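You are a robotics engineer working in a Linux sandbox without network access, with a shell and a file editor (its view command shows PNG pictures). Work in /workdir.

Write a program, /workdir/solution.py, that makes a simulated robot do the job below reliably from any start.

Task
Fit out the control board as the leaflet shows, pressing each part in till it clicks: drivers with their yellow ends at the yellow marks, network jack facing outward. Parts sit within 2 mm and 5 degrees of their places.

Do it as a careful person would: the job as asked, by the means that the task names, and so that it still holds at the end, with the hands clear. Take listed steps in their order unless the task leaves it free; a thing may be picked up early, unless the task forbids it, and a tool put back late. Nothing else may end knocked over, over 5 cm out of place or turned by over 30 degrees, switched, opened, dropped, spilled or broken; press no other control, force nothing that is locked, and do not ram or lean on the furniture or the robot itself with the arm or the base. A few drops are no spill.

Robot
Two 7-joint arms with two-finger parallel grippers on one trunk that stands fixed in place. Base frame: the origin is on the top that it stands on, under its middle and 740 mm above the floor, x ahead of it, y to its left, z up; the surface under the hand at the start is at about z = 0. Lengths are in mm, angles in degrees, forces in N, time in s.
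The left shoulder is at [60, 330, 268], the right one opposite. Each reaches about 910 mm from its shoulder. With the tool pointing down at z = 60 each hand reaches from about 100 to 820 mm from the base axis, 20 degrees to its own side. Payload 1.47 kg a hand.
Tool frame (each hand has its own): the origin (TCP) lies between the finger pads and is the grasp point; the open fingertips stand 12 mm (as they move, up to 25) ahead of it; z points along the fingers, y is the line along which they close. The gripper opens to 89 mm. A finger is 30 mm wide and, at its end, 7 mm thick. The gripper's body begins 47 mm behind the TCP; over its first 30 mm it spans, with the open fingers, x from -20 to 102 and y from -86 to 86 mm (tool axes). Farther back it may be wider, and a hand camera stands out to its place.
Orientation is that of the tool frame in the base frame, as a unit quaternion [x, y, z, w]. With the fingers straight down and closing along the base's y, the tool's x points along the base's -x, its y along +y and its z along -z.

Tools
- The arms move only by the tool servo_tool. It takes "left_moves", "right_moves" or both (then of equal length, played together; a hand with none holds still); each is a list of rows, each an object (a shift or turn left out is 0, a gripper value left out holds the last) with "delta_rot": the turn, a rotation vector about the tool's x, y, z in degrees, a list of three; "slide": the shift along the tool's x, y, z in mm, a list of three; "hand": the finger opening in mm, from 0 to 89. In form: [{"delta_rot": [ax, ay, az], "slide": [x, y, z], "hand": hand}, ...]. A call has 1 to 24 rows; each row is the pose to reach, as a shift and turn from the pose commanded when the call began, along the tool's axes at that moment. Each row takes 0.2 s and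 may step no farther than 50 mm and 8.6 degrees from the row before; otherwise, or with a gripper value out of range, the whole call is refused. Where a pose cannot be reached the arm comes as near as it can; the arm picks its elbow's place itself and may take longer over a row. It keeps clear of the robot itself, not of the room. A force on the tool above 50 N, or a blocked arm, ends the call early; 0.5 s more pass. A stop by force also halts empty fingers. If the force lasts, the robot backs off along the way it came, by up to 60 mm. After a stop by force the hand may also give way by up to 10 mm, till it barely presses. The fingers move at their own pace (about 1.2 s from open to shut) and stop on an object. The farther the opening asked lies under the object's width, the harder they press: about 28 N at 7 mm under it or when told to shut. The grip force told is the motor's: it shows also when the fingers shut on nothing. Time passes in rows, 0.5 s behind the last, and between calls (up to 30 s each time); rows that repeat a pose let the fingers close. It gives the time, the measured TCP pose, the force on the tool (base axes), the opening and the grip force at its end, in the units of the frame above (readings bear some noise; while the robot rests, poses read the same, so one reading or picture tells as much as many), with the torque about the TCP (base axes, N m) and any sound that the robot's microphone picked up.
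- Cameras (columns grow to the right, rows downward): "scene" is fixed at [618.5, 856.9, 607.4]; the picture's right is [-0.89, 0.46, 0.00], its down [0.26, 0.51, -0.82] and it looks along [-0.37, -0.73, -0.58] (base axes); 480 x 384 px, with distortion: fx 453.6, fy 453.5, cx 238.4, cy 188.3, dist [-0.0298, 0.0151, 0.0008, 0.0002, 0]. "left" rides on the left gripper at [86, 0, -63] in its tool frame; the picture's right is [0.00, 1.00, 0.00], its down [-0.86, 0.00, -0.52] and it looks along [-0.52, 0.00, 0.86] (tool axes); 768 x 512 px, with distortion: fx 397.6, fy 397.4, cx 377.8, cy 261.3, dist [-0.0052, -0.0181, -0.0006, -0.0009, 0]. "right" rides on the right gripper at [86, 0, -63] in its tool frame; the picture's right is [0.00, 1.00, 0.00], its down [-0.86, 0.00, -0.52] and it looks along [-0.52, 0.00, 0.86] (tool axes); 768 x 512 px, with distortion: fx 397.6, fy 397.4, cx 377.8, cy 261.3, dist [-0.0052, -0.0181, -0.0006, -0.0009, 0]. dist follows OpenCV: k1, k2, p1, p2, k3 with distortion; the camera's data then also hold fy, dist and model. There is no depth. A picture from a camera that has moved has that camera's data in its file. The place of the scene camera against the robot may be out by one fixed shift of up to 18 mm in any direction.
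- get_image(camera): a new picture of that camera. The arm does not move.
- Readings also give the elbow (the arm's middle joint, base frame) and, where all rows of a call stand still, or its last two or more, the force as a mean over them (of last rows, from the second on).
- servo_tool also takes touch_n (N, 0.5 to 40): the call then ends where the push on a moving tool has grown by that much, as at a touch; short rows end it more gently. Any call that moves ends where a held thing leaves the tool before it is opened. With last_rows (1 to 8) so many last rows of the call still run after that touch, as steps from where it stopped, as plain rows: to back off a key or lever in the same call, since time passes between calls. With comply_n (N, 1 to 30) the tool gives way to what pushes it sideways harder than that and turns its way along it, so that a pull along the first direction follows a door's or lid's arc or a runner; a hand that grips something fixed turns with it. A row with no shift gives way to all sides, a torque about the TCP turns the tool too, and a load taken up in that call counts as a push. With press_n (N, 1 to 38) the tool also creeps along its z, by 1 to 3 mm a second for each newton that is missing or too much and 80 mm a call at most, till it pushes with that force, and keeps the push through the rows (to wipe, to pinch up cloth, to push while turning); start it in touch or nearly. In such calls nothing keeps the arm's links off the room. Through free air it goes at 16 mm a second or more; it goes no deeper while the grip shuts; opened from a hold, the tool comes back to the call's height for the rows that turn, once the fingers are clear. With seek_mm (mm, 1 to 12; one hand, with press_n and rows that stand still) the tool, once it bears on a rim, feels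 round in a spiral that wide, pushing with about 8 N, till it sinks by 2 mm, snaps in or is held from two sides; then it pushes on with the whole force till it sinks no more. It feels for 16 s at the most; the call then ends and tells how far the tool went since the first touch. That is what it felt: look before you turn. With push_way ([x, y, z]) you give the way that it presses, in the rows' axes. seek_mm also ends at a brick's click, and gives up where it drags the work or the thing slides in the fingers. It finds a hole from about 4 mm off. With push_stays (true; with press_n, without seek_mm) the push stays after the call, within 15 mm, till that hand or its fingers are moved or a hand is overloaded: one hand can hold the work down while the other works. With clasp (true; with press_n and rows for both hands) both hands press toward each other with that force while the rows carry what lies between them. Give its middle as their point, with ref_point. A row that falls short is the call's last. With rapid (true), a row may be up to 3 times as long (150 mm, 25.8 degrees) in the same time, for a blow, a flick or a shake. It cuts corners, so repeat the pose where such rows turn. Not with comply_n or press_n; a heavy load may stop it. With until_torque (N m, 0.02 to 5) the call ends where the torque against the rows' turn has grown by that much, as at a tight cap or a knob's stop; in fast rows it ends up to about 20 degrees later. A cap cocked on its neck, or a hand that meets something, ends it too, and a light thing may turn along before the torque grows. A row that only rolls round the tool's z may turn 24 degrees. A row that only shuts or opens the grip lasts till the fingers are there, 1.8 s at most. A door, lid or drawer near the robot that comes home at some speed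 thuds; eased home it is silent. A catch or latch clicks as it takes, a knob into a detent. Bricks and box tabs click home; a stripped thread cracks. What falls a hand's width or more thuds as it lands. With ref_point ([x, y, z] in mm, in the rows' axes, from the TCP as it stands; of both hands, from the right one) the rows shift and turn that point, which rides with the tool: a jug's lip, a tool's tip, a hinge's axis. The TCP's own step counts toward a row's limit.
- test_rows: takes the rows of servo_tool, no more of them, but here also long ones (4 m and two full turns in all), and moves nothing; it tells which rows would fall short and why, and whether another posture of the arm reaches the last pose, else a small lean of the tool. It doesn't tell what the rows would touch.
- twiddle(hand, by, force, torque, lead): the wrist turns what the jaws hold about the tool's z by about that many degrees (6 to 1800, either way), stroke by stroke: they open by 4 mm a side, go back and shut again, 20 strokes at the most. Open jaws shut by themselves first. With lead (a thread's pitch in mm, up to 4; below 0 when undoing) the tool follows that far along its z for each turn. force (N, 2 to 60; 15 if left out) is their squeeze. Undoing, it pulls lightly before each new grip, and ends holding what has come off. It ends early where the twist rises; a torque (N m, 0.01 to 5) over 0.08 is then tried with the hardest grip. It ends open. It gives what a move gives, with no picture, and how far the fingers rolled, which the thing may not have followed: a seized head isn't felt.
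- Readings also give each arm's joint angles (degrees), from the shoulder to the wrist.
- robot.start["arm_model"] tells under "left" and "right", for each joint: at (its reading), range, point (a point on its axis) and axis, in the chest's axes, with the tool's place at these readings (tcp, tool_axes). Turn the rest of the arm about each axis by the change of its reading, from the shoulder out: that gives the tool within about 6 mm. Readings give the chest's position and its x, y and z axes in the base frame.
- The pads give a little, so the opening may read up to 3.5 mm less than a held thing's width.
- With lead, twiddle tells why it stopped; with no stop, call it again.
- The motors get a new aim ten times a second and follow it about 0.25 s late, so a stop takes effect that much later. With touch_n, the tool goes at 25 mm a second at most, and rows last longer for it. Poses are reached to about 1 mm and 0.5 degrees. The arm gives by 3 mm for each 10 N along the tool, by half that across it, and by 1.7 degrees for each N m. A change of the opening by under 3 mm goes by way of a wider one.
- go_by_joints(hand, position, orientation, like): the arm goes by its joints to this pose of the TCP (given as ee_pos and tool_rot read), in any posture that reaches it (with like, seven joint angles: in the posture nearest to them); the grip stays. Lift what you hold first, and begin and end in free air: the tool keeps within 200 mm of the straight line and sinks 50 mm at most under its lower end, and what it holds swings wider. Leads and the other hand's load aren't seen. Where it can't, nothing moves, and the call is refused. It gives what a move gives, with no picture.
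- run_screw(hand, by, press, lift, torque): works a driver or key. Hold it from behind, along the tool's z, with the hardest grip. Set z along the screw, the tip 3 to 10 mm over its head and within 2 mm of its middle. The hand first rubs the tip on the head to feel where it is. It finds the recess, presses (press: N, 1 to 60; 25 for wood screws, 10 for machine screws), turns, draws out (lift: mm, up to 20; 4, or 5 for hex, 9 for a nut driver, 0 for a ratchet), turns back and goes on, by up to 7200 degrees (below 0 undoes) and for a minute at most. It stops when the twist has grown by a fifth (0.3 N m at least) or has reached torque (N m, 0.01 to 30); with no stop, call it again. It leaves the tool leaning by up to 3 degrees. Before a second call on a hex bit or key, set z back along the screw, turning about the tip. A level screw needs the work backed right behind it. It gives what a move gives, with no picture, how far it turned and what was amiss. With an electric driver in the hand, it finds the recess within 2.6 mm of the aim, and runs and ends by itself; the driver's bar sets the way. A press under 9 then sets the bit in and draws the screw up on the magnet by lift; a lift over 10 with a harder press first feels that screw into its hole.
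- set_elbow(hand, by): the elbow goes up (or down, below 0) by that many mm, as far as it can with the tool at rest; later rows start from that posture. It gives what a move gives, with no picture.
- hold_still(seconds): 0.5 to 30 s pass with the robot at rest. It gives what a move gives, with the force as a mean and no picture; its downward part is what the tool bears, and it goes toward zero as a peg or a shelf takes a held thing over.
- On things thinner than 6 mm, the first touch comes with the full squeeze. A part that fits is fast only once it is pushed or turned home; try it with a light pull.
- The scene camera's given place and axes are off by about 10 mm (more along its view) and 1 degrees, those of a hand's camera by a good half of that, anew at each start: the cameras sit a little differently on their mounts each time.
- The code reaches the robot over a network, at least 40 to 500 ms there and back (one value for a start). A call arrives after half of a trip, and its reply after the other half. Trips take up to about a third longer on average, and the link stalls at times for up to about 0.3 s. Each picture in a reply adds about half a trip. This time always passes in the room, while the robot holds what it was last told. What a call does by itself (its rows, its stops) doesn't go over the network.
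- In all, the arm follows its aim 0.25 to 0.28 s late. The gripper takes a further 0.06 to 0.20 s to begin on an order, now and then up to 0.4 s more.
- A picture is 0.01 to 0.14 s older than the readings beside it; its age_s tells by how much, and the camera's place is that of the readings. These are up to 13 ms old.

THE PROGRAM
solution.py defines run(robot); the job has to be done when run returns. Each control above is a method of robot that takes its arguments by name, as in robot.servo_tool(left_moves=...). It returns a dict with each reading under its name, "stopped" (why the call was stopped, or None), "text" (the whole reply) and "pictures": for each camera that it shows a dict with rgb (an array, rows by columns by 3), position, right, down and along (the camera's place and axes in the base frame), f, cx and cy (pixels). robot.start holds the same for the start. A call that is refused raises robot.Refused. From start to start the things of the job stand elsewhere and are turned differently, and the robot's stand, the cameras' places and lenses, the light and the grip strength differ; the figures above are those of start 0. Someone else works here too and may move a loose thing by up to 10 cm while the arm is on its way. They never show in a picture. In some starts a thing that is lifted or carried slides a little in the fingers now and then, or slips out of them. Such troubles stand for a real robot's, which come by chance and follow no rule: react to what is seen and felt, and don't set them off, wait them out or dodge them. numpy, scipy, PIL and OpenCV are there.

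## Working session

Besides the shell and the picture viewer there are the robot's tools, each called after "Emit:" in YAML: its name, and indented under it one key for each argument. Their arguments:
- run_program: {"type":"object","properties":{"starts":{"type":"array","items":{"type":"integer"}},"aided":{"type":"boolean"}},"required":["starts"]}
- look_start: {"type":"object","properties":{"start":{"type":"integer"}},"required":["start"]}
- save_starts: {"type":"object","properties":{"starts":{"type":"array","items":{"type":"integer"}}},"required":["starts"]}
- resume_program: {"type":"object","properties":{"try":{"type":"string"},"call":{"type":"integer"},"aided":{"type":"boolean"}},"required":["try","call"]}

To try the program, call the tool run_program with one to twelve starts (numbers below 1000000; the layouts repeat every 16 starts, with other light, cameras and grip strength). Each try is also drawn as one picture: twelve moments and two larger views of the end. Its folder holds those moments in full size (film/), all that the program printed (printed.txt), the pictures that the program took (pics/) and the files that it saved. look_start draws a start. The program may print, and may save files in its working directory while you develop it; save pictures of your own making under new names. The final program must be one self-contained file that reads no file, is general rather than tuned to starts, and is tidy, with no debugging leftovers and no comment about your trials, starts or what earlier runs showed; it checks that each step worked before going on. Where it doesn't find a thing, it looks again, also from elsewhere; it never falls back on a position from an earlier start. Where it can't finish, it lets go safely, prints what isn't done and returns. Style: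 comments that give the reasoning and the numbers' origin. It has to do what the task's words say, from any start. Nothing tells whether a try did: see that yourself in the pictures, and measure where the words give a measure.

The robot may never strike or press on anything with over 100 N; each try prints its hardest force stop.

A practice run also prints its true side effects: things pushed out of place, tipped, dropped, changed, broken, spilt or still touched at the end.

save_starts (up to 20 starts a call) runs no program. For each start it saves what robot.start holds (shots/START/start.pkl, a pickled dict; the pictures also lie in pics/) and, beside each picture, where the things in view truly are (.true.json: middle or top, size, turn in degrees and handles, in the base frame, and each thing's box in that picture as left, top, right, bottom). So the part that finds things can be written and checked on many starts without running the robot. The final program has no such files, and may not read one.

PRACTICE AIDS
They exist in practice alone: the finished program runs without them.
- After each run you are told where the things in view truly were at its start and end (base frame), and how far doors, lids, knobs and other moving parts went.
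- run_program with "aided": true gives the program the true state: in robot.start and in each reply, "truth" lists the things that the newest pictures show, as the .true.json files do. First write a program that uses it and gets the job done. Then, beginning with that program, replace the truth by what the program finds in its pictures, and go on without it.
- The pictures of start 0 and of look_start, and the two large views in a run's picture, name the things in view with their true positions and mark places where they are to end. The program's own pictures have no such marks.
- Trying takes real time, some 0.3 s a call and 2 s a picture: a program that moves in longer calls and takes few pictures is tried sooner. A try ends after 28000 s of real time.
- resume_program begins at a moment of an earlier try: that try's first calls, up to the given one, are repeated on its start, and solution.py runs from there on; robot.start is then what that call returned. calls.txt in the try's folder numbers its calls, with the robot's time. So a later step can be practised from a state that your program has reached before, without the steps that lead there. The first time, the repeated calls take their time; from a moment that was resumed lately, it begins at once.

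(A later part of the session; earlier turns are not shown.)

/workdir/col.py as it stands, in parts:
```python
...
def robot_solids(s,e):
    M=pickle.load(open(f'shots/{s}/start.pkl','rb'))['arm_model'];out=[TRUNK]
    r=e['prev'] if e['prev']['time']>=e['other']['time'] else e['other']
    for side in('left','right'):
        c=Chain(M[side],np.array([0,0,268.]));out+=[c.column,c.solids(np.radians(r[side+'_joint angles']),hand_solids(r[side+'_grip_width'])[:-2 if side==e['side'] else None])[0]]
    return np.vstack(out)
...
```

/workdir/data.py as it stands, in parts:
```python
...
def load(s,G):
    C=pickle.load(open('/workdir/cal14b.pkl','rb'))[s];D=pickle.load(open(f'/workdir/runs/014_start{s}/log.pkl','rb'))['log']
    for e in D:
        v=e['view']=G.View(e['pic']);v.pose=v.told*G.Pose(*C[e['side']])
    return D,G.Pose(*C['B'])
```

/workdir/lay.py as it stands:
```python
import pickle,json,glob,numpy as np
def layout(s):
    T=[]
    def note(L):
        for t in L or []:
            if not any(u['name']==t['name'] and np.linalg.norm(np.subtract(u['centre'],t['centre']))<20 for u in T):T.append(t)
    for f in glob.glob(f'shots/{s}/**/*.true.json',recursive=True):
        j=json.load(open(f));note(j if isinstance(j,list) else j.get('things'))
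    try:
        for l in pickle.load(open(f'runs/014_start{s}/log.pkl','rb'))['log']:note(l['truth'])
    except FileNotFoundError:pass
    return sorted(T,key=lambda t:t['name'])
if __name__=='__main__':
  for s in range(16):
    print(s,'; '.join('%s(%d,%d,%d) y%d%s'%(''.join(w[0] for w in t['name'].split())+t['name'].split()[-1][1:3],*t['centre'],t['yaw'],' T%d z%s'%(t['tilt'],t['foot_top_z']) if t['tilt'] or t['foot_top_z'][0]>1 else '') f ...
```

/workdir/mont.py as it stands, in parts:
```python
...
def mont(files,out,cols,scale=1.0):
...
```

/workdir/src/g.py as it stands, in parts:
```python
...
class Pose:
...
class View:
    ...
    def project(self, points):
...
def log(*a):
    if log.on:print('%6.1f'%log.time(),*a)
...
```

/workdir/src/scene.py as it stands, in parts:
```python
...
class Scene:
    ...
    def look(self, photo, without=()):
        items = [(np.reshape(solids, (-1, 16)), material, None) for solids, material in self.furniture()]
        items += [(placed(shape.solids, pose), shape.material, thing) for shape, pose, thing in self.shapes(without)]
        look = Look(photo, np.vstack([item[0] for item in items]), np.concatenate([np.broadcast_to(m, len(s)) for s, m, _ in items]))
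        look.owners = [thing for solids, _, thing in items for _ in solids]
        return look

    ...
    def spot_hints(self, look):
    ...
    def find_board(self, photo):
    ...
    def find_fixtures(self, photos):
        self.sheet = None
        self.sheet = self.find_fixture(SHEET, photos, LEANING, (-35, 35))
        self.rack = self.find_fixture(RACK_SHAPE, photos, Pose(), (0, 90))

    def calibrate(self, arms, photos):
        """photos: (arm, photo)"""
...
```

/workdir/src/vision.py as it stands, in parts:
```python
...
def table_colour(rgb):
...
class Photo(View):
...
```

```bash
cd /workdir; cat src/scene.py
```

```text
from vision import *
from motion import *


class Kind:
    def __init__(self, name, shape, colour, either_way=False, twin=None, inner=None):
        self.name, self.shape, self.colour, self.inner = name, shape, colour, inner or shape
        self.turns = [Pose(), Pose(R=turn([0, 0, 180]))] if either_way else [Pose()]
        self.twin = twin and Pose(shape.middle, turn(twin)) * Pose(-shape.middle)


BLUE_DRIVER, RED_DRIVER = Kind('blue driver', driver(BLUE), BLUE), Kind('red driver', driver(RED), RED)
BLUE_FUSE, RED_FUSE = Kind('blue fuse', fuse(SKY), SKY, True), Kind('red fuse', fuse(RED), RED, True)
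NETWORK_MODULE = Kind('network module', NETWORK, NAVY)
FUSE_COVER = Kind('fuse cover', COVER, SMOKE, True, (180, 0, 0), HOLLOW_COVER)
TERMINAL_BLOCK = Kind('terminal block', TERMINAL, GREEN, False, (0, 0, 180))
STEPS = [(BLUE_DRIVER, (-57, 24, 2.4)), (BLUE_DRIVER, (-27, 24, 2.4)), (BLUE_DRIVER, (3, 24, 2.4)), (RED_DRIVER, (33, 24, 2.4)),
         (NETWORK_MODULE, (-8, -26, 2.4)), (BLUE_FUSE, (-48, -28, 2.9)), (RED_FUSE, (-68, -28, 2.9)), (FUSE_COVER, (-58, -28, 0)),
         (TERMINAL_BLOCK, (34, -34, 1.4)), (TERMINAL_BLOCK, (64, -34, 1.4))]
SOCKET_TOP, PCB_TOP = 9.0, 15.6
FAMILIES = {(RED,): (RED_DRIVER, RED_FUSE), (BLUE, NAVY, SKY): (BLUE_DRIVER, NETWORK_MODULE, BLUE_FUSE),
            (GREEN,): (TERMINAL_BLOCK,), (SMOKE, SHINY): (FUSE_COVER, NETWORK_MODULE)}
TRUNK = np.array([block(-15, 15, -15, 15, -30, 8, 36), block(-45, 42, -32, 32, 38, 88), block(-105, 70, -28, 28, 86, 105),
                  rod((-15, 0, 102), (-150, 0, 780), 25)])


def placed(solids, pose):
    return carried(solids, pose.R, pose.p)


class Thing:
    def __init__(self, kind, pose):
        self.kind, self.shape, self.pose, self.seated = kind, kind.shape, pose, False

    @property
    def middle(self):
        return self.pose(self.shape.middle)


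class Hint:
    """A patch of colour that nothing known explains."""

    def __init__(self, middle, family, fits, area, distance):
        self.middle, self.family, self.fits, self.area, self.distance = middle, family, fits, area, distance


class Scene:
    def __init__(self):
        self.board = self.sheet = self.rack = None
        self.things, self.hints, self.dismissed = [], [], []

    def loose(self):
        return [thing for thing in self.things if not thing.seated]

    def furniture(self):
        """(solids, material) of the bench and the leaflet"""
        if self.board is None:
            return [(block(-2000, 2000, -2000, 2000, -100, 0), TABLE)]
        bench = Pose(self.board.p * [1, 1, 0], self.board.R)
        items = [(placed(block(-560, 900, -370, 400, -100, 0), bench), TABLE), (placed(block(-900, 900, 400, 500, 0, 1500), bench), UNKNOWN)]
        if self.sheet:
            items += [(placed(SHEET.solids, self.sheet), PAPER), (placed(EASEL, self.sheet * LEANING.inv()), UNKNOWN)]
        return items

    def shapes(self, without):
        return [(shape, pose, None) for shape, pose in ((BOARD, self.board), (RACK_SHAPE, self.rack)) if pose and shape not in without] + [
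            (thing.shape, thing.pose, thing) for thing in self.things if thing not in without]

    def look(self, photo, without=()):
        items = [(np.reshape(solids, (-1, 16)), material, None) for solids, material in self.furniture()]
        items += [(placed(shape.solids, pose), shape.material, thing) for shape, pose, thing in self.shapes(without)]
        look = Look(photo, np.vstack([item[0] for item in items]), np.concatenate([np.broadcast_to(m, len(s)) for s, m, _ in items]))
        look.owners = [thing for solids, _, thing in items for _ in solids]
        return look

    def obstacles(self, without=(), fine=False):
        solids = [solids for solids, _ in self.furniture()] + [TRUNK]
        if self.sheet is None:
            solids.append(block(-2000, 2000, -2000, 2000, 0, 275))
        solids += [placed(shape.solids if fine else shape.bulk, pose) for shape, pose, _ in self.shapes(without)]
        for x, y, z in (hint.middle for hint in self.hints):
            solids.append(block(x - 12, x + 12, y - 12, y + 12, 0, z + 12, 8))
        return np.vstack(solids)

    def on_board(self, point, margin=0):
        return (np.abs(self.board.inv()(point)[:2]) < BOARD.hi[1, :2] + margin).all()

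    def spot_hints(self, look):
        photo, found = look.photo, []
        known = np.array([owner is not None for owner in look.owners] + [False] * (len(photo.robot) + 1))[look.which]
        shrunk = lambda mask, size: cv2.erode(mask.view(np.uint8), np.ones((size, size))) > 0
        open_view = shrunk(~known & (look.material != UNKNOWN) & (look.material != PAPER), 7)
        for family in FAMILIES:
            fits = [photo.fits(material) for material in family]
            new = (np.max(fits, 0) > look.fit + 0.45) & open_view
            if SMOKE in family:
                new &= shrunk(look.material == TABLE, 9)
            new = cv2.morphologyEx(new.view(np.uint8), cv2.MORPH_OPEN, np.ones((2, 2)))
            count, labels = cv2.connectedComponents(cv2.dilate(new, np.ones((5, 5))))
            ys, xs = np.nonzero(new)
            for label in range(1, count):
                y, x = ys[labels[ys, xs] == label], xs[labels[ys, xs] == label]
                depth = np.median(look.depth[y, x])
                area = len(y) * (depth / photo.lens[0]) ** 2
                if (150 if SMOKE in family else 25) < area < 3500:
                    ray = photo.rays([x.mean(), y.mean()])[0]
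                    middle = photo.pose.p + ray * (depth - 8 / max(-ray[2], 0.5))
                    u, v, _ = self.board.inv()(middle)
                    if abs(u) < 540 and abs(v) < 340 and middle[0] > -90:
                        found.append(Hint(middle, family, {m: fit[y, x].mean() for m, fit in zip(family, fits)}, area, depth))
        return found

    def shows(self, look, point, radius=10):
        """Whether nothing hides the place."""
        points = point + radius * np.array([[0, 0, 0], [1, 0, 0], [-1, 0, 0], [0, 1, 0], [0, -1, 0]])
        pixels = look.photo.project(points)
        if not look.photo.inside(pixels, 10).all():
            return False
        x, y = pixels.astype(int).T
        return (look.depth[y, x] > np.linalg.norm(points - look.photo.pose.p, axis=1) - 25).all()

    def update(self, photo):
        """Forget what is gone and note what is new."""
        look = self.look(photo)
        for thing in self.loose():
            pixels = np.array([owner is thing for owner in look.owners] + [False] * (len(photo.robot) + 1))[look.which]
            if self.shows(look, thing.middle) and pixels.sum() > 60 and look.fit[pixels].mean() < 0.25:
                log('gone', thing.kind.name, thing.middle, look.fit[pixels].mean())
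                self.things.remove(thing)
                return self.update(photo)
        near = lambda a, b, mm: np.linalg.norm((a - b)[:2]) < mm
        distance = lambda hint: np.linalg.norm(hint.middle - photo.pose.p)
        self.hints = [hint for hint in self.hints if not (self.shows(look, hint.middle) and distance(hint) < max(hint.distance, 260))]
        found = self.spot_hints(look)
        for hint in found:
            if not any(near(hint.middle, old.middle, 14) and old.family == hint.family for old in self.hints):
                self.hints.append(hint)
        self.hints = [hint for hint in self.hints if not any(near(hint.middle, thing.middle, 0.8 * thing.shape.radius) for thing in self.things)]
        return found

    def identify(self, photos, spot, kinds):
        looks = [self.look(photo) for photo in photos]
        kind, match = max(((kind, locate(kind.shape, looks, spot)) for kind in kinds), key=lambda pair: pair[1].score * (1 + pair[1].support))
        log('identify', spot, kind.name, match)
        if match.score < 0.45 * match.area or match.support < 0.4 or match.area < 100:
            return None
        thing = Thing(kind, right_way_round(kind, looks, match.pose, LEVEL))
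        self.things.append(thing)
        self.hints = [hint for hint in self.hints if np.linalg.norm((hint.middle - thing.middle)[:2]) > 0.8 * kind.shape.radius]
        return thing

    def find_board(self, photo):
        looks = [self.look(photo, [BOARD])]
        green = cv2.blur(np.float32(photo.fits(PCB) - photo.fits(UNKNOWN) > 0.5), (61, 61))
        y, x = np.unravel_index(green.argmax(), green.shape)
        R = turn(np.arange(0, 360, 0.5)[:, None] * UP)
        p = photo.on_level([x, y], PCB_TOP) + BOARD.middle + np.random.default_rng(0).normal(size=(len(R), 3)) * [25, 25, 0]
        pose = search(BOARD, looks, R, p, (20, 20, 3, 0, 0, 8))
        options = [self.place_board(looks, pose * Pose(R=turn([0, 0, yaw]))) for yaw in (0, 180)]
        match = max(options, key=lambda match: match.support)
        log('board', options)
        if match.support > 0.5 and match.area > 12000:
            self.board = Pose([*match.pose.p[:2], PCB_TOP], laid(BOARD, match.pose.R)[0])

    def place_board(self, looks, pose):
        pose = search(BOARD, looks, pose.R[None], pose(BOARD.middle)[None], (5, 5, 5, 0.5, 0.5, 1))
        return Match(BOARD, looks, pose, (10, 10, 10, 2, 2, 2), (6, 4, 3, 2, 1.5))

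    def find_fixture(self, shape, photos, standing, yaws):
        looks, chance = [self.look(photo, [shape]) for photo in photos], np.random.default_rng(0)
        R = turn(chance.uniform(*yaws, 2500)[:, None] * UP) @ self.board.R @ standing.R
        p = self.board(chance.uniform((-400, -250, 0), (400, 380, 0), (len(R), 3)))
        p[:, 2] = standing(shape.middle)[2]
        pose = search(shape, looks, R, p, (20, 20, 0, 0, 0, 8))
        pose = search(shape, looks, pose.R @ np.array([np.eye(3), turn([0, 0, 90 * (shape is RACK_SHAPE)])]), np.tile(pose(shape.middle), (2, 1)), (4, 4, 0, 0, 0, 2))
        match = Match(shape, looks, pose, (5, 5, 0.1, 0.05, 0.05, 3), (6, 4, 3, 2))
        log('fixture', match)
        return match.pose if match.score > 0.4 * match.area > 1500 else None

    def find_fixtures(self, photos):
        self.sheet = None
        self.sheet = self.find_fixture(SHEET, photos, LEANING, (-35, 35))
        self.rack = self.find_fixture(RACK_SHAPE, photos, Pose(), (0, 90))

    def calibrate(self, arms, photos):
        """photos: (arm, photo)"""
        measured = []
        for arm, photo in photos:
            match = self.place_board([self.look(photo, [BOARD])], self.board)
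            if match.support > 0.5 and match.area > 12000:
                spread = 4 * np.linalg.inv(match.information) + np.diag(np.square([0.15, 0.15, 0.2, 0.04, 0.04, 0.04]))
                measured.append((arm, photo.told, photo.pose.inv() * match.pose, np.linalg.inv(spread)))
        sigma = np.array([8, 8, 8, 1, 1, 1] * 2 + [50, 50, 0.01, 0.001, 0.001, 10])
        for round_ in range(5):
            H, g, misses = np.diag(sigma ** -2), np.zeros(18), []
            g[:12] = -np.concatenate([arm.mount.since(Pose()) for arm in arms]) / sigma[:12] ** 2
            for arm, told, in_camera, weight in measured:
                k, camera = 6 * arms.index(arm), told * arm.mount
                seen = camera * in_camera
                miss, J = seen.since(self.board), np.c_[np.zeros((6, 12)), -np.eye(6)]
                J[:3, k:k + 3] = J[3:, k + 3:k + 6] = camera.R
                J[:3, k + 3:k + 6] = np.radians(np.cross(camera.R.T, seen.p - camera.p).T)
                weight = weight / (1 + (round_ > 1) * (miss @ weight @ miss) / 20)
                H, g = H + J.T @ weight @ J, g - J.T @ weight @ miss
                misses.append(miss)
            step = np.linalg.solve(H, g)
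            for k, arm in enumerate(arms):
                arm.mount = arm.mount * Pose().moved(step[6 * k:6 * k + 6])
            self.board = self.board.moved(step[12:])
        for arm, photo in photos:
            photo.pose = photo.told * arm.mount
        log('calibrated', len(measured), len(photos), self.board, [arm.mount.since(Pose()) for arm in arms], np.std(misses, 0))
        return [sum(arm is who for who, *_ in measured) for arm in arms]


def right_way_round(kind, looks, pose, slack):
    if not kind.twin:
        return pose
    options = [Match(kind.shape, looks, option, np.array(slack) / 10) for option in (pose, pose * kind.twin)]
    merit = [match.score - 2 * unevenness(kind.inner, looks, match.pose) for match in options]
    log('twin', merit)
    return options[np.argmax(merit)].pose
```

```bash
cd /workdir; cat ts.py data.py col.py dbg.py; cat src/ex2.py; cat collect.py
```

```text
from tv import *
from scene import *
import g
class A:
    def __init__(s,side):s.side=side;s.mount=Pose()
for s in eval(sys.argv[1]):
    D=pickle.load(open(f'/workdir/runs/014_start{s}/log.pkl','rb'))['log'];arms=[A('left'),A('right')];AR={a.side:a for a in arms}
    ph=lambda e:Photo(e['pic'],AR[e['side']].mount,table_colour(e['pic']['rgb']),robot_solids(s,e))
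    sc=Scene();t=time.time();print('== start',s)
    P=[(AR[e['side']],ph(e)) for e in D if e['tag'] in('survey','board')];tags=[e['tag'] for e in D if e['tag'] in('survey','board')]
    sc.find_board(P[2][1]);sv=[p for (a,p),k in zip(P,tags) if k=='survey']
    sc.calibrate(arms,P);sc.find_fixtures(sv)
    for n,p,R,ids,q in LAB[s]:
        if 'leaflet' in n:print('  leaflet err',(sc.sheet*LEANING.inv()).since(Pose(p,R)))
        if 'rack' in n:print('  rack err',sc.rack and sc.rack.since(Pose(p,R)))
    for a,p in P:sc.update(p)
    T=[(n,Pose(p,R)(SH[n].middle)) for n,p,R,ids,q in LAB[s] if n in SH and 'rack' not in n]
    print('  missed',[(n,c.round()) for n,c in T if not any(np.linalg.norm((h.middle-c)[:2])<14 for h in sc.hints)],'false',[(h.middle.round(),h.family,round(h.area)) for h in sc.hints if not any(np.linalg.norm((h.middle-c)[:2])<14 for n,c in T)],'t %.1f'%(time.time()-t))
import pickle,numpy as np
S=[1,2,3,4,5,6,7,9,10,11,12,13]
def load(s,G):
    C=pickle.load(open('/workdir/cal14b.pkl','rb'))[s];D=pickle.load(open(f'/workdir/runs/014_start{s}/log.pkl','rb'))['log']
    for e in D:
        v=e['view']=G.View(e['pic']);v.pose=v.told*G.Pose(*C[e['side']])
    return D,G.Pose(*C['B'])
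from dbg import *
import edges as G
from motion import *
from data import *
SH={'blue motor driver':driver(BLUE),'red motor driver':driver(RED),'blue fuse':fuse(SKY),'red fuse':fuse(RED),'network module':NETWORK,'terminal block':TERMINAL,'fuse cover':COVER,'fuse rack':RACK_SHAPE}
TRUNK=np.array([block(-15,15,-15,15,-30,8,36),block(-45,42,-32,32,38,88),block(-105,70,-28,28,86,105),rod((-15,0,102),(-150,0,780),25)])
SHEET=Pose([0,-96,5.4],turn([-30,0,0]))
def robot_solids(s,e):
    M=pickle.load(open(f'shots/{s}/start.pkl','rb'))['arm_model'];out=[TRUNK]
    r=e['prev'] if e['prev']['time']>=e['other']['time'] else e['other']
    for side in('left','right'):
        c=Chain(M[side],np.array([0,0,268.]));out+=[c.column,c.solids(np.radians(r[side+'_joint angles']),hand_solids(r[side+'_grip_width'])[:-2 if side==e['side'] else None])[0]]
    return np.vstack(out)
if __name__=='__main__':
  L=pickle.load(open('lab.pkl','rb'));rows=[];ims=[]
  yy,xx=np.mgrid[1:512:2,1:768:2];px=np.c_[xx.ravel(),yy.ravel()]
  for s in S:
    D,B=load(s,G)
    for i,e in enumerate(D):
        v=e['view'];sol=[carried(BOARD.solids,B.R,B.p),carried([block(-900,900,-330,330,-50,0)],B.R,B.p*[1,1,0])];mat=[BOARD.material,[TABLE]]
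        for n,p,R,ids,q in L[s]:
            if 'leaflet' in n:P=Pose(p,R)*SHEET;sol+=[carried([block(-210,210,0,3,0,297)],P.R,P.p),carried([block(-215,215,-99,99,0,7)],R,p)];mat+=[[PAPER,UNKNOWN]]
            elif i in ids:sol+=[carried(SH[n].solids,R,p)];mat+=[SH[n].material]
        r=robot_solids(s,e);r[:,15]+=3;sol+=[r];mat+=[[UNKNOWN]*len(r)]
        sol=np.vstack(sol);mat=np.r_[np.concatenate(mat),UNKNOWN];rays=v.rays(px);d,w,f=cast(sol,v.pose.p,rays);m=mat[w].reshape(yy.shape).astype(np.uint8)
        rgb=cv2.GaussianBlur(v.tones,(0,0),.7)[1::2,1::2];lg=np.log(rgb+5);ch=np.stack([lg[...,0]-lg[...,1],lg[...,2]-lg[...,1],np.log(rgb.max(2)+5)],-1)
        core=(cv2.erode(m,np.ones((2,2)))==cv2.dilate(m,np.ones((2,2))))
        t=np.median(ch[m==TABLE],0);ch=ch-t
        for k in range(1,16):
            x=ch[(m==k)&core]
            if len(x):x=x[np.random.permutation(len(x))[:300]];rows.append(np.c_[x,np.full(len(x),k),np.full(len(x),s)])
        if i in(0,8):print(s,i,t)
        if s in(4,11) and i in(0,1,14):ims.append(cv2.addWeighted(v.rgb[1::2,1::2,::-1].copy(),.75,cv2.applyColorMap(m*16,cv2.COLORMAP_HSV),.25,0))
  np.save('col.npy',np.vstack(rows));mont(ims,'v/b.png',3,1.35)
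import sys;sys.path[:0]=['/workdir/src','/workdir']
from edges import *
from mont import mont
np.set_printoptions(precision=2,suppress=True,linewidth=190,legacy='1.25')
def draw(view, bodies, k=3, box=None, gamma=0.7, text='',others=NOTHING,pad=12):
    pts = []
    for i, (s, p) in enumerate(bodies):
        idx = visible_edges(view, s, p, np.vstack([others]+[carried(a.solids,b.R,b.p) for a,b in bodies[:i] + bodies[i + 1:]]))
        X, H = p(s.edges[0][idx]), s.edges[1][idx] @ p.R.T
        pts.append(np.stack([view.project(X - H * .5), view.project(X + H * .5)], 1))
    pts = np.concatenate(pts) if pts else np.zeros((0, 2, 2))
    if box is None:
        if not len(pts):box=(0,0,768,512)
        else:box=(*np.maximum(pts.reshape(-1, 2).min(0) - pad, 0).astype(int),*(pts.reshape(-1, 2).max(0) + pad).astype(int))
    a, b = np.array(box[:2]), np.array(box[2:])
    im = view.rgb[a[1]:b[1], a[0]:b[0], ::-1]
    if k > 20: k = k / max(im.shape)
    im = cv2.resize((255 * (im / 255.) ** gamma).astype(np.uint8), None, fx=k, fy=k, interpolation=cv2.INTER_CUBIC)
    for q in pts:
        q = (((q - a + .5) * k - .5) * 16).astype(int); cv2.line(im, tuple(q[0]), tuple(q[1]), (255, 0, 255), 1, cv2.LINE_AA, 4)
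    cv2.putText(im,text,(2,11),0,.38,(0,255,255))
    return im
from motion import *
import pickle
np.set_printoptions(precision=1,suppress=True,linewidth=200)
LOG=[]
def snap(A,tag):
    r=A.robot.get_image(camera=A.side);LOG.append(dict(tag=tag,side=A.side,pic=dict(r['pictures'][A.side]),truth=r.get('truth'),prev={k:v for k,v in A.reply.items() if k!='pictures'},other={k:v for k,v in A.other.reply.items() if k!='pictures'}));return r
def dump(robot):pickle.dump(dict(log=LOG,model=robot.start['arm_model']),open('log.pkl','wb'))
def extra(r):return [l for l in r['text'].split('\n') if not l.startswith(('left_','right_','time','chest','stops so'))]
def truth(A,name):
    r=A.robot.get_image(camera=A.side);print('   T',[(t['name'],t['centre'],t['yaw'],t['tilt'],t['foot_top_z']) for t in r['truth'] if name in t['name']])
def go(A,pose):
    q=A.chain.solve([pose])[0];g=A.room_for(q)[0]
    if g<0:print('cannot',A.side,pose,g);return False
    A.travel(q);print('  go',A.side,np.degrees(q),np.degrees(A.q-q),A.pose.since(pose)[:3],A.reply['time']);return True
CAM=np.array([86.,0,-63]);AL=unit([-0.518,0,0.8554])
def lookpose(t,h,p,d):
    R=facing(h,p);return Pose(np.array(t)-R@AL*d-R@CAM,R)
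def look(A,t,h,p,d,tag):
    if go(A,lookpose(t,h,p,d)):A.send([A.aim]);snap(A,tag)
def probe(A,n,step=.8,lim=25):
    for i in range(n):
        g=A.aim.moved([0,0,-step]);r=A.send([g]*3);print('  p',A.aim.p[2].round(1),A.pose.p,A.force,np.array(r[A.side+'_wrist_torque'])*100,extra(r))
        if A.force[2]>lim or r['stopped']:break
def setup(robot,leaf,B):
    Lf=Pose([*leaf[:2],0],turn([0,0,leaf[2]]))
    S=np.vstack([[block(-2000,2000,-2000,2000,-100,0)],carried([block(-102,102,-58,58,-16,10),block(-900,900,400,500,0,1500)],B.R,B.p),
      carried([block(-210,210,-97,97,0,80),block(-210,210,-60,97,0,170),block(-210,210,-15,97,0,265)],Lf.R,Lf.p),[block(-15,15,-15,15,-30,8,36),block(-45,42,-32,32,38,88),block(-105,70,-28,28,86,105),rod((-15,0,102),(-150,0,780),25)]])
    room=lambda:S
    L=Arm(robot,'left',room);R=Arm(robot,'right',room);L.other=R;R.other=L;return L,R
def meet(G,T,rel,back=40,dbg=False):
    # rel: taker tool in giver tool
    sg=1 if G.side=='right' else -1
    c=[Pose([x,y,z],facing(sg*h,p)@turn([0,0,r])) for x,y,z in ((330,100,170),(300,40,200),(380,160,170)) for h in (50,70,90,110) for p in (30,45,60) for r in range(0,360,30)]
    qg=G.chain.solve(c);qt=T.chain.solve([g*rel for g in c]);qb=T.chain.solve([g*rel*Pose([0,0,-back]) for g in c])
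    ob=G.room();s=np.minimum(np.minimum(G.room_for(qg,obstacles=ob),T.room_for(qt,obstacles=ob)),T.room_for(qb,obstacles=ob))
    ok=np.flatnonzero(s>15);cost=np.abs(qg[ok,4])+np.abs(qt[ok,4])+.3*(np.abs(qg[ok,6])+np.abs(qt[ok,6]))+np.abs(qg[ok,5]-1.5)+np.abs(qt[ok,5]-1.5)
    for k in ok[np.argsort(cost)][:4]:
        print(len(ok),c[k].p,c[k].R[:,2],np.degrees(qg[k]),np.degrees(qt[k]),clearance(G.chain.solids(qg[k],hand_solids(18.5)),T.chain.solids(qt[k],hand_solids(12))[0]))
    k=ok[cost.argmin()];return c[k],qg[k],qb[k]
PARK={'left':Pose([330,560,300],facing(-90)),'right':Pose([300,-200,380],facing(-30))}
import sys; sys.path[:0]=['/workdir','/workdir/src']
from ex2 import *
def run(robot):
  try:
    T={}
    def note(r):
        for t in r.get('truth') or []:
            k=[k for k,v in T.items() if v['name']==t['name'] and np.linalg.norm(np.subtract(v['centre'],t['centre']))<20]
            T[k[0] if k else len(T)]=t
    note(robot.start)
    lf=[t for t in T.values() if 'leaflet' in t['name']][0]
    B=Pose([320,185,15.6],turn([0,0,-135]))
    L,R=setup(robot,(*lf['centre'][:2],lf['yaw']),B);PARK['left']=Pose([260,600,260],facing(-60));PARK['right']=Pose([283,-174,390],facing(-120))
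    R.line(R.aim.moved([0,0,380-R.aim.p[2]]));go(L,PARK['left'])
    def see(A,pose,tag,w=None):
        q=A.chain.solve([pose])[0]
        if A.room_for(q)[0]<5:print('cannot',tag,pose);return
        try:A.travel(q)
        except Trouble as e:print(tag,e,extra(A.reply));A.aim=A.pose
        note(snap(A,tag))
    def best(A,poses):
        q=A.chain.solve(poses);g=A.room_for(q);c=np.where(g>10,np.nan_to_num(np.abs(q-A.q).max(1)),99);return poses[c.argmin()] if c.min()<99 else None
    for t,h,p,d in (([180,-20,0],-45,-25,450),([180,170,0],170,-15,430),([350,190,0],-45,-10,480)):see(R,lookpose(t,h,p,d),'survey')
    for h,p,d in ((-45,0,260),(-135,-10,240),(135,0,260)):see(R,lookpose(B.p,h,p,d),'board')
    parts=lambda:[t for t in T.values() if 'leaflet' not in t['name'] and 'rack' not in t['name']]
    done=[]
    def tour(A,test):
        A.grip(35)
        while True:
            P=[t for t in parts() if test(np.array(t['centre'])) and not any(np.linalg.norm(np.subtract(t['centre'],d))<12 for d in done)]
            if not P:break
            t=min(P,key=lambda t:np.linalg.norm(t['centre']-A.pose.p));c=np.array(t['centre']);done.append(c)
            a=best(A,[lookpose(c,h,0,195) for h in range(0,360,20)]) or best(A,[lookpose(c,h,p,200) for h in range(0,360,20) for p in (-20,15)])
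            if a is None:print('no look',t);continue
            see(A,a,'close '+t['name']);h0=np.degrees(np.arctan2(-a.R[1,0],-a.R[0,0]))
            b=best(A,[Pose([*c[:2],c[2]+80],facing(h0+h)) for h in (-110,-90,-70,70,90,110)]) or best(A,[lookpose(c,h0+h,p,220) for h in (-70,-50,50,70) for p in (-20,0,15)])
            if b is not None:see(A,b,'pre '+t['name'])
    tour(R,lambda c:c[1]<230 and np.hypot(c[0]-60,c[1]+330)<640)
    go(R,PARK['right'])
    for t,h,p,d in (([560,400,0],-45,-20,450),([380,420,0],135,-25,430)):see(L,lookpose(t,h,p,d),'survey')
    for h,p,d in ((-60,10,280),(-135,0,240),(135,-15,260)):see(L,lookpose(B.p,h,p,d),'board')
    tour(L,lambda c:True)
  finally:dump(robot)
```

```bash
cd /workdir; python lay.py; ls runs; ls runs/014_start5 runs/014_start5/pics | head -80
```

```text
0 bfus(274,286,2) y57 T88 z[-1.0, 5.0]; bmdri(485,362,11) y-51; bmdri(264,372,11) y-111; bmdri(612,310,11) y-2; cblea(564,23,133) y-134; fcov(466,129,13) y66; nmod(405,165,12) y40; rfus(218,269,2) y-104 T88 z[-1.0, 5.0]; rmdri(453,208,11) y85; tblo(72,107,11) y-111; tblo(323,33,11) y110
1 bfus(407,151,2) y-60 T88 z[-1.0, 5.0]; bmdri(452,512,11) y69; bmdri(414,321,11) y98; bmdri(578,197,11) y-42; cblea(572,1,133) y-135; fcov(293,-48,13) y-28; frac(194,88,7) y-135; nmod(454,113,12) y101; rfus(402,60,2) y98 T88 z[-1.0, 5.0]; rmdri(506,330,11) y-149; tblo(221,350,11) y-6; tblo(528,217,11) y-162
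2 bfus(423,48,2) y-30 T88 z[-1.0, 5.0]; bmdri(279,417,11) y14; bmdri(269,306,11) y53; bmdri(558,325,11) y-3; cblea(572,1,133) y-135; fcov(154,239,13) y-47; frac(194,88,7) y-135; nmod(502,390,12) y-35; rfus(559,206,2) y173 T88 z[-1.0, 5.0]; rmdri(571,269,11) y-169; tblo(465,151,11) y-20; tblo(321,-4,11) y-155
3 bfus(390,11,2) y-12 T88 z[-1.0, 5.0]; bmdri(454,416,11) y-4; bmdri(502,340,11) y78; bmdri(485,290,11) y-162; cblea(561,-27,133) y-135; fcov(434,92,13) y-67; frac(194,88,7) y-135; nmod(366,547,12) y71; rfus(246,-103,2) y-67 T88 z[-1.0, 5.0]; rmdri(561,287,11) y-13; tblo(238,268,11) y-99; tblo(385,117,11) y-35
4 bfus(90,60,2) y-64 T88 z[-1.0, 5.0]; bmdri(572,487,11) y150; bmdri(327,434,11) y174; bmdri(584,366,11) y38; cblea(559,6,133) y-134; fcov(510,259,13) y81; frac(240,76,7) y-128; nmod(392,147,12) y16; rfus(192,283,2) y74 T88 z[-1.0, 5.0]; rmdri(293,371,11) y-127; rgea(-223,-202,11) y-132; tblo(278,128,8) y46 T90 z[0.0, 16.0]; tblo(359,90,11) y104
5 bfus(218,141,18) y-117 T0 z[8.0, 27.0]; bmdri(384,237,11) y-131; bmdri(275,293,11) y-78; bmdri(509,241,11) y113; cblea(506,-64,133) y-135; fcov(351,5,13) y-55; frac(124,18,7) y-135; nmod(381,97,12) y16; rfus(277,209,18) y-68 T3 z[8.0, 28.0]; rmdri(470,176,11) y158; tblo(276,0,11) y154; tblo(337,105,7) y-51 T90 z[0.0, 13.0]
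6 bfus(363,298,18) y-47 T0 z[8.0, 27.0]; bmdri(522,299,11) y112; bmdri(521,153,11) y-120; bmdri(554,221,11) y51; cblea(583,-2,133) y-136; fcov(396,104,13) y-118; frac(194,88,7) y-135; nmod(297,73,12) y51; rfus(331,320,2) y163 T88 z[-1.0, 5.0]; rmdri(474,204,11) y-90; tblo(259,322,11) y-16; tblo(246,270,11) y84
7 bfus(370,181,18) y-114 T0 z[8.0, 27.0]; bmdri(420,440,11) y69; bmdri(304,319,11) y-146; bmdri(482,314,11) y-100; cblea(520,-37,133) y-138; fcov(188,-103,13) y129; frac(124,18,7) y-135; nmod(245,405,12) y13; rfus(287,147,18) y-17 T0 z[8.0, 27.0]; rmdri(452,275,11) y-129; tblo(241,1,11) y-5; tblo(122,166,11) y-135
8 bfus(257,17,2) y-27 T88 z[-1.0, 5.0]; bmdri(453,488,11) y-58; bmdri(354,363,11) y-99; bmdri(683,360,11) y-7; cblea(565,4,133) y-134; fcov(209,190,13) y-59; frac(194,88,7) y-135; nmod(479,239,12) y-66; rfus(472,340,2) y-120 T88 z[-1.0, 5.0]; rmdri(579,259,11) y51; tblo(321,315,11) y177; tblo(338,14,11) y-31
9 bfus(415,210,18) y-172 T0 z[8.0, 27.0]; bmdri(442,426,11) y-10; bmdri(514,322,11) y-42; bmdri(341,401,11) y-39; cblea(585,21,133) y-136; fcov(398,96,13) y48; frac(194,88,7) y-135; nmod(385,436,12) y-63; rfus(451,129,2) y9 T88 z[-1.0, 5.0]; rmdri(422,377,11) y86; rgea(-223,-202,11) y-132; tblo(76,-2,11) y-30; tblo(203,269,11) y-21
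10 bfus(331,108,8) y118 T129 z[0.0, 16.0]; bmdri(660,323,11) y-11; bmdri(515,193,11) y-87; bmdri(638,237,11) y128; cblea(516,-42,133) y-139; fcov(293,323,13) y172; frac(194,88,7) y-135; nmod(527,252,12) y-127; rfus(234,159,9) y-105 T88 z[0.0, 19.0]; rmdri(529,351,11) y139; tblo(133,237,11) y43; tblo(422,66,11) y134
11 bfus(168,-113,2) y107 T88 z[-1.0, 5.0]; bmdri(402,186,11) y3; bmdri(315,334,11) y19; bmdri(419,269,11) y132; cblea(510,31,133) y-134; fcov(244,-79,13) y-82; frac(124,18,7) y-135; nmod(373,123,12) y-55; rfus(15,159,2) y-179 T88 z[-1.0, 5.0]; rmdri(334,85,11) y-89; tblo(212,-38,11) y-134; tblo(176,207,11) y106
12 bfus(169,189,2) y70 T88 z[-1.0, 5.0]; bmdri(433,381,11) y40; bmdri(359,466,11) y-64; bmdri(501,449,11) y-64; cblea(539,-35,133) y-133; fcov(207,-39,13) y-52; frac(194,88,7) y-135; nmod(516,296,12) y167; rfus(356,294,18) y-143 T0 z[8.0, 27.0]; rmdri(557,328,11) y120; tblo(429,121,11) y45; tblo(272,53,11) y-81
13 bfus(260,-13,2) y42 T88 z[-1.0, 5.0]; bmdri(498,254,11) y1; bmdri(273,277,11) y-57; bmdri(534,215,11) y63; cblea(536,-31,133) y-136; fcov(387,49,13) y-154; frac(124,18,7) y-135; nmod(317,67,12) y135; rfus(200,31,2) y36 T88 z[-1.0, 5.0]; rmdri(472,217,11) y36; rgea(-293,-272,11) y-132; tblo(173,-88,11) y101; tblo(99,-147,11) y-10
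14 bfus(484,168,2) y-174 T88 z[-1.0, 5.0]; bmdri(522,440,11) y9; bmdri(470,325,11) y-66; bmdri(535,334,11) y-147; cblea(537,-40,133) y-137; fcov(108,217,13) y9; frac(176,108,7) y-112; nmod(472,494,12) y68; rfus(191,32,2) y85 T88 z[-1.0, 5.0]; rmdri(558,256,11) y-121; tblo(428,101,11) y102; tblo(293,324,11) y107
15 bfus(238,277,2) y13 T88 z[-1.0, 5.0]; bmdri(629,331,11) y-104; bmdri(374,414,11) y38; bmdri(529,479,11) y3; cblea(539,15,133) y-132; frac(194,88,7) y-135; nmod(491,210,12) y48; rfus(295,162,18) y-28 T0 z[8.0, 27.0]; rmdri(603,274,11) y123; tblo(44,98,11) y-83
002_start5
003_start0
004_start0
005_start0
006_start0
006_start5
006_start6
007_start0
008_start0
009_start0
010_start10
010_start11
010_start4
010_start5
010_start7
010_start9
011_start11
012_start7
013_start0
014_start1
014_start10
014_start11
014_start12
014_start13
014_start2
014_start3
014_start4
014_start5
014_start6
014_start7
014_start9
015_start2
016_start2
017_start2
runs/014_start5:
calls.txt
film
film.png
log.pkl
pics
printed.txt
solution.py

runs/014_start5/pics:
000_left.json
000_left.png
000_right.json
000_right.png
000_scene.json
000_scene.png
005_right.json
005_right.png
008_right.json
008_right.png
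011_right.json
011_right.png
014_right.json
014_right.png
017_right.json
017_right.png
019_right.json
019_right.png
023_right.json
023_right.png
025_right.json
025_right.png
028_right.json
028_right.png
030_right.json
030_right.png
032_right.json
032_right.png
037_right.json
037_right.png
040_right.json
040_right.png
042_right.json
042_right.png
045_right.json
045_right.png
047_right.json
047_right.png
049_right.json
049_right.png
052_right.json
052_right.png
056_left.json
056_left.png
060_left.json
060_left.png
063_left.json
063_left.png
065_left.json
065_left.png
068_left.json
068_left.png
071_left.json
071_left.png
074_left.json
074_left.png
076_left.json
076_left.png
079_left.json
079_left.png
081_left.json
081_left.png
083_left.json
083_left.png
086_left.json
086_left.png
088_left.json
088_left.png
```

View /workdir/start0/pics/000_scene.png

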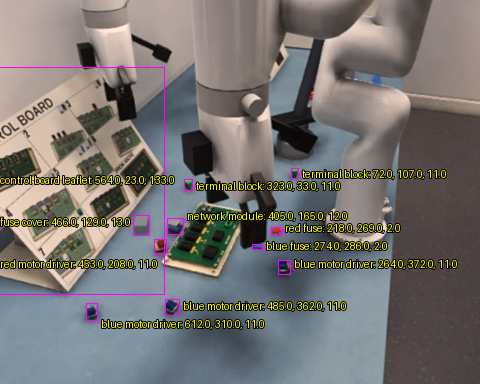

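```bash
cd /workdir; cat tv.py | head -40; cat > th.py <<'E'
from tv import *
from scene import *
import g
g.log.on=False
class A:
    def __init__(s,side):s.side=side;s.mount=Pose()
ims=[]
for s in eval(sys.argv[1]):
    D=pickle.load(open(f'/workdir/runs/014_start{s}/log.pkl','rb'))['log'];arms=[A('left'),A('right')];AR={a.side:a for a in arms}
    ph=lambda e:Photo(e['pic'],AR[e['side']].mount,table_colour(e['pic']['rgb']),robot_solids(s,e))
    sc=Scene();t=time.time();print('== start',s)
    P=[(AR[e['side']],ph(e)) for e in D if e['tag'] in('survey','board')];tags=[e['tag'] for e in D if e['tag'] in('survey','board')]
    sc.find_board(P[2][1]);sv=[p for (a,p),k in zip(P,tags) if k=='survey']
    sc.calibrate(arms,P);sc.find_fixtures(sv)
    for p in sv[:3]:
        im=p.rgb[:,:,::-1].copy()
        for h in sc.spot_hints(sc.look(p)):
            x,y=p.project(h.middle).astype(int);cv2.circle(im,(x,y),12,{RED:(0,0,255),BLUE:(255,0,0),GREEN:(0,255,0),SMOKE:(255,255,255)}[h.family[0]],1)
        ims.append(im)
mont(ims,'v/a.png',3,0.8)
E
python th.py "[5,7]"
```

```text
import os;os.environ['OMP_NUM_THREADS']='1';os.environ['OPENBLAS_NUM_THREADS']='1'
from dbg import *
from vision import *
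from col import SH,robot_solids,SHEET
from data import *
import time
cv2.setNumThreads(1)
LAB=pickle.load(open('lab.pkl','rb'));CAL=pickle.load(open('cal14b.pkl','rb'))
def world(s):
    D=pickle.load(open(f'/workdir/runs/014_start{s}/log.pkl','rb'))['log'];B=Pose(*CAL[s]['B'])
    sol=[carried(BOARD.solids,B.R,B.p),carried([block(-900,900,-330,330,-50,0)],B.R,B.p*[1,1,0])];mat=[BOARD.material,[TABLE]]
    for n,p,R,ids,q in LAB[s]:
        if 'leaflet' in n:P=Pose(p,R)*SHEET;sol+=[carried([block(-210,210,0,3,0,297)],P.R,P.p),carried([block(-212,212,-98,98,0,6)],R,p)];mat+=[[PAPER,UNKNOWN]]
        if 'rack' in n:sol+=[carried(SH[n].solids,R,p)];mat+=[SH[n].material]
    def photo(i):
        e=D[i];return Photo(e['pic'],Pose(*CAL[s][e['side']]),table_colour(e['pic']['rgb']),robot_solids(s,e))
    return D,B,np.vstack(sol),np.concatenate(mat),photo
if __name__=='__main__':
  ims=[]
  if 0:print(n,len(sh.skin[0]),len(sh.edges[0]),[(np.round(R[2],2).tolist(),round(h,1)) for R,h in rests(sh)])
  for s in eval(sys.argv[1]):
    D,B,sol,mat,photo=world(s)
    for i,e in enumerate(D[:-1]):
        if not e['tag'].startswith('close') or not D[i+1]['tag'].startswith('pre'):continue
        n=e['tag'][6:];v=photo(i);T=[(m,Pose(p,R)) for m,p,R,ids,q in LAB[s] if m==n and i in ids and i+1 in ids]
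        if not T:continue
        P=min(T,key=lambda t:np.linalg.norm(v.project(t[1].p)-[384,256]))[1];sh=SH[n]
        t=time.time();looks=[Look(v,sol,mat),Look(photo(i+1),sol,mat)];t1=time.time()
        spot=P(sh.middle)+np.random.normal(size=3)*2.5
        b=locate(sh,looks,spot);t2=time.time()
        def err(m):return min(((np.abs(m.pose(sh.middle)-P(sh.middle)).max().round(1),np.linalg.norm(m.pose.since(P*Pose([0,0,0],F))[3:]).round(1)) for F in [np.eye(3),turn([0,0,180])][:2 if 'fuse' in n else 1]),key=lambda x:x[1])
        if err(b)[0]>.8 or err(b)[1]>2.5 or b.score/b.area<.6 or b.support<.55:ims+=[draw(l.photo,[(sh,b.pose)],150,text=f'{s}:{i}') for l in looks];print(s,i,n[:9].ljust(9),b,err(b),'t %.1f'%(t2-t1),'true',Match(sh,looks,P,FLAT).score.round())
  mont(ims,'v/a%s.png'%sys.argv[2],10)
== start 5
== start 7
```

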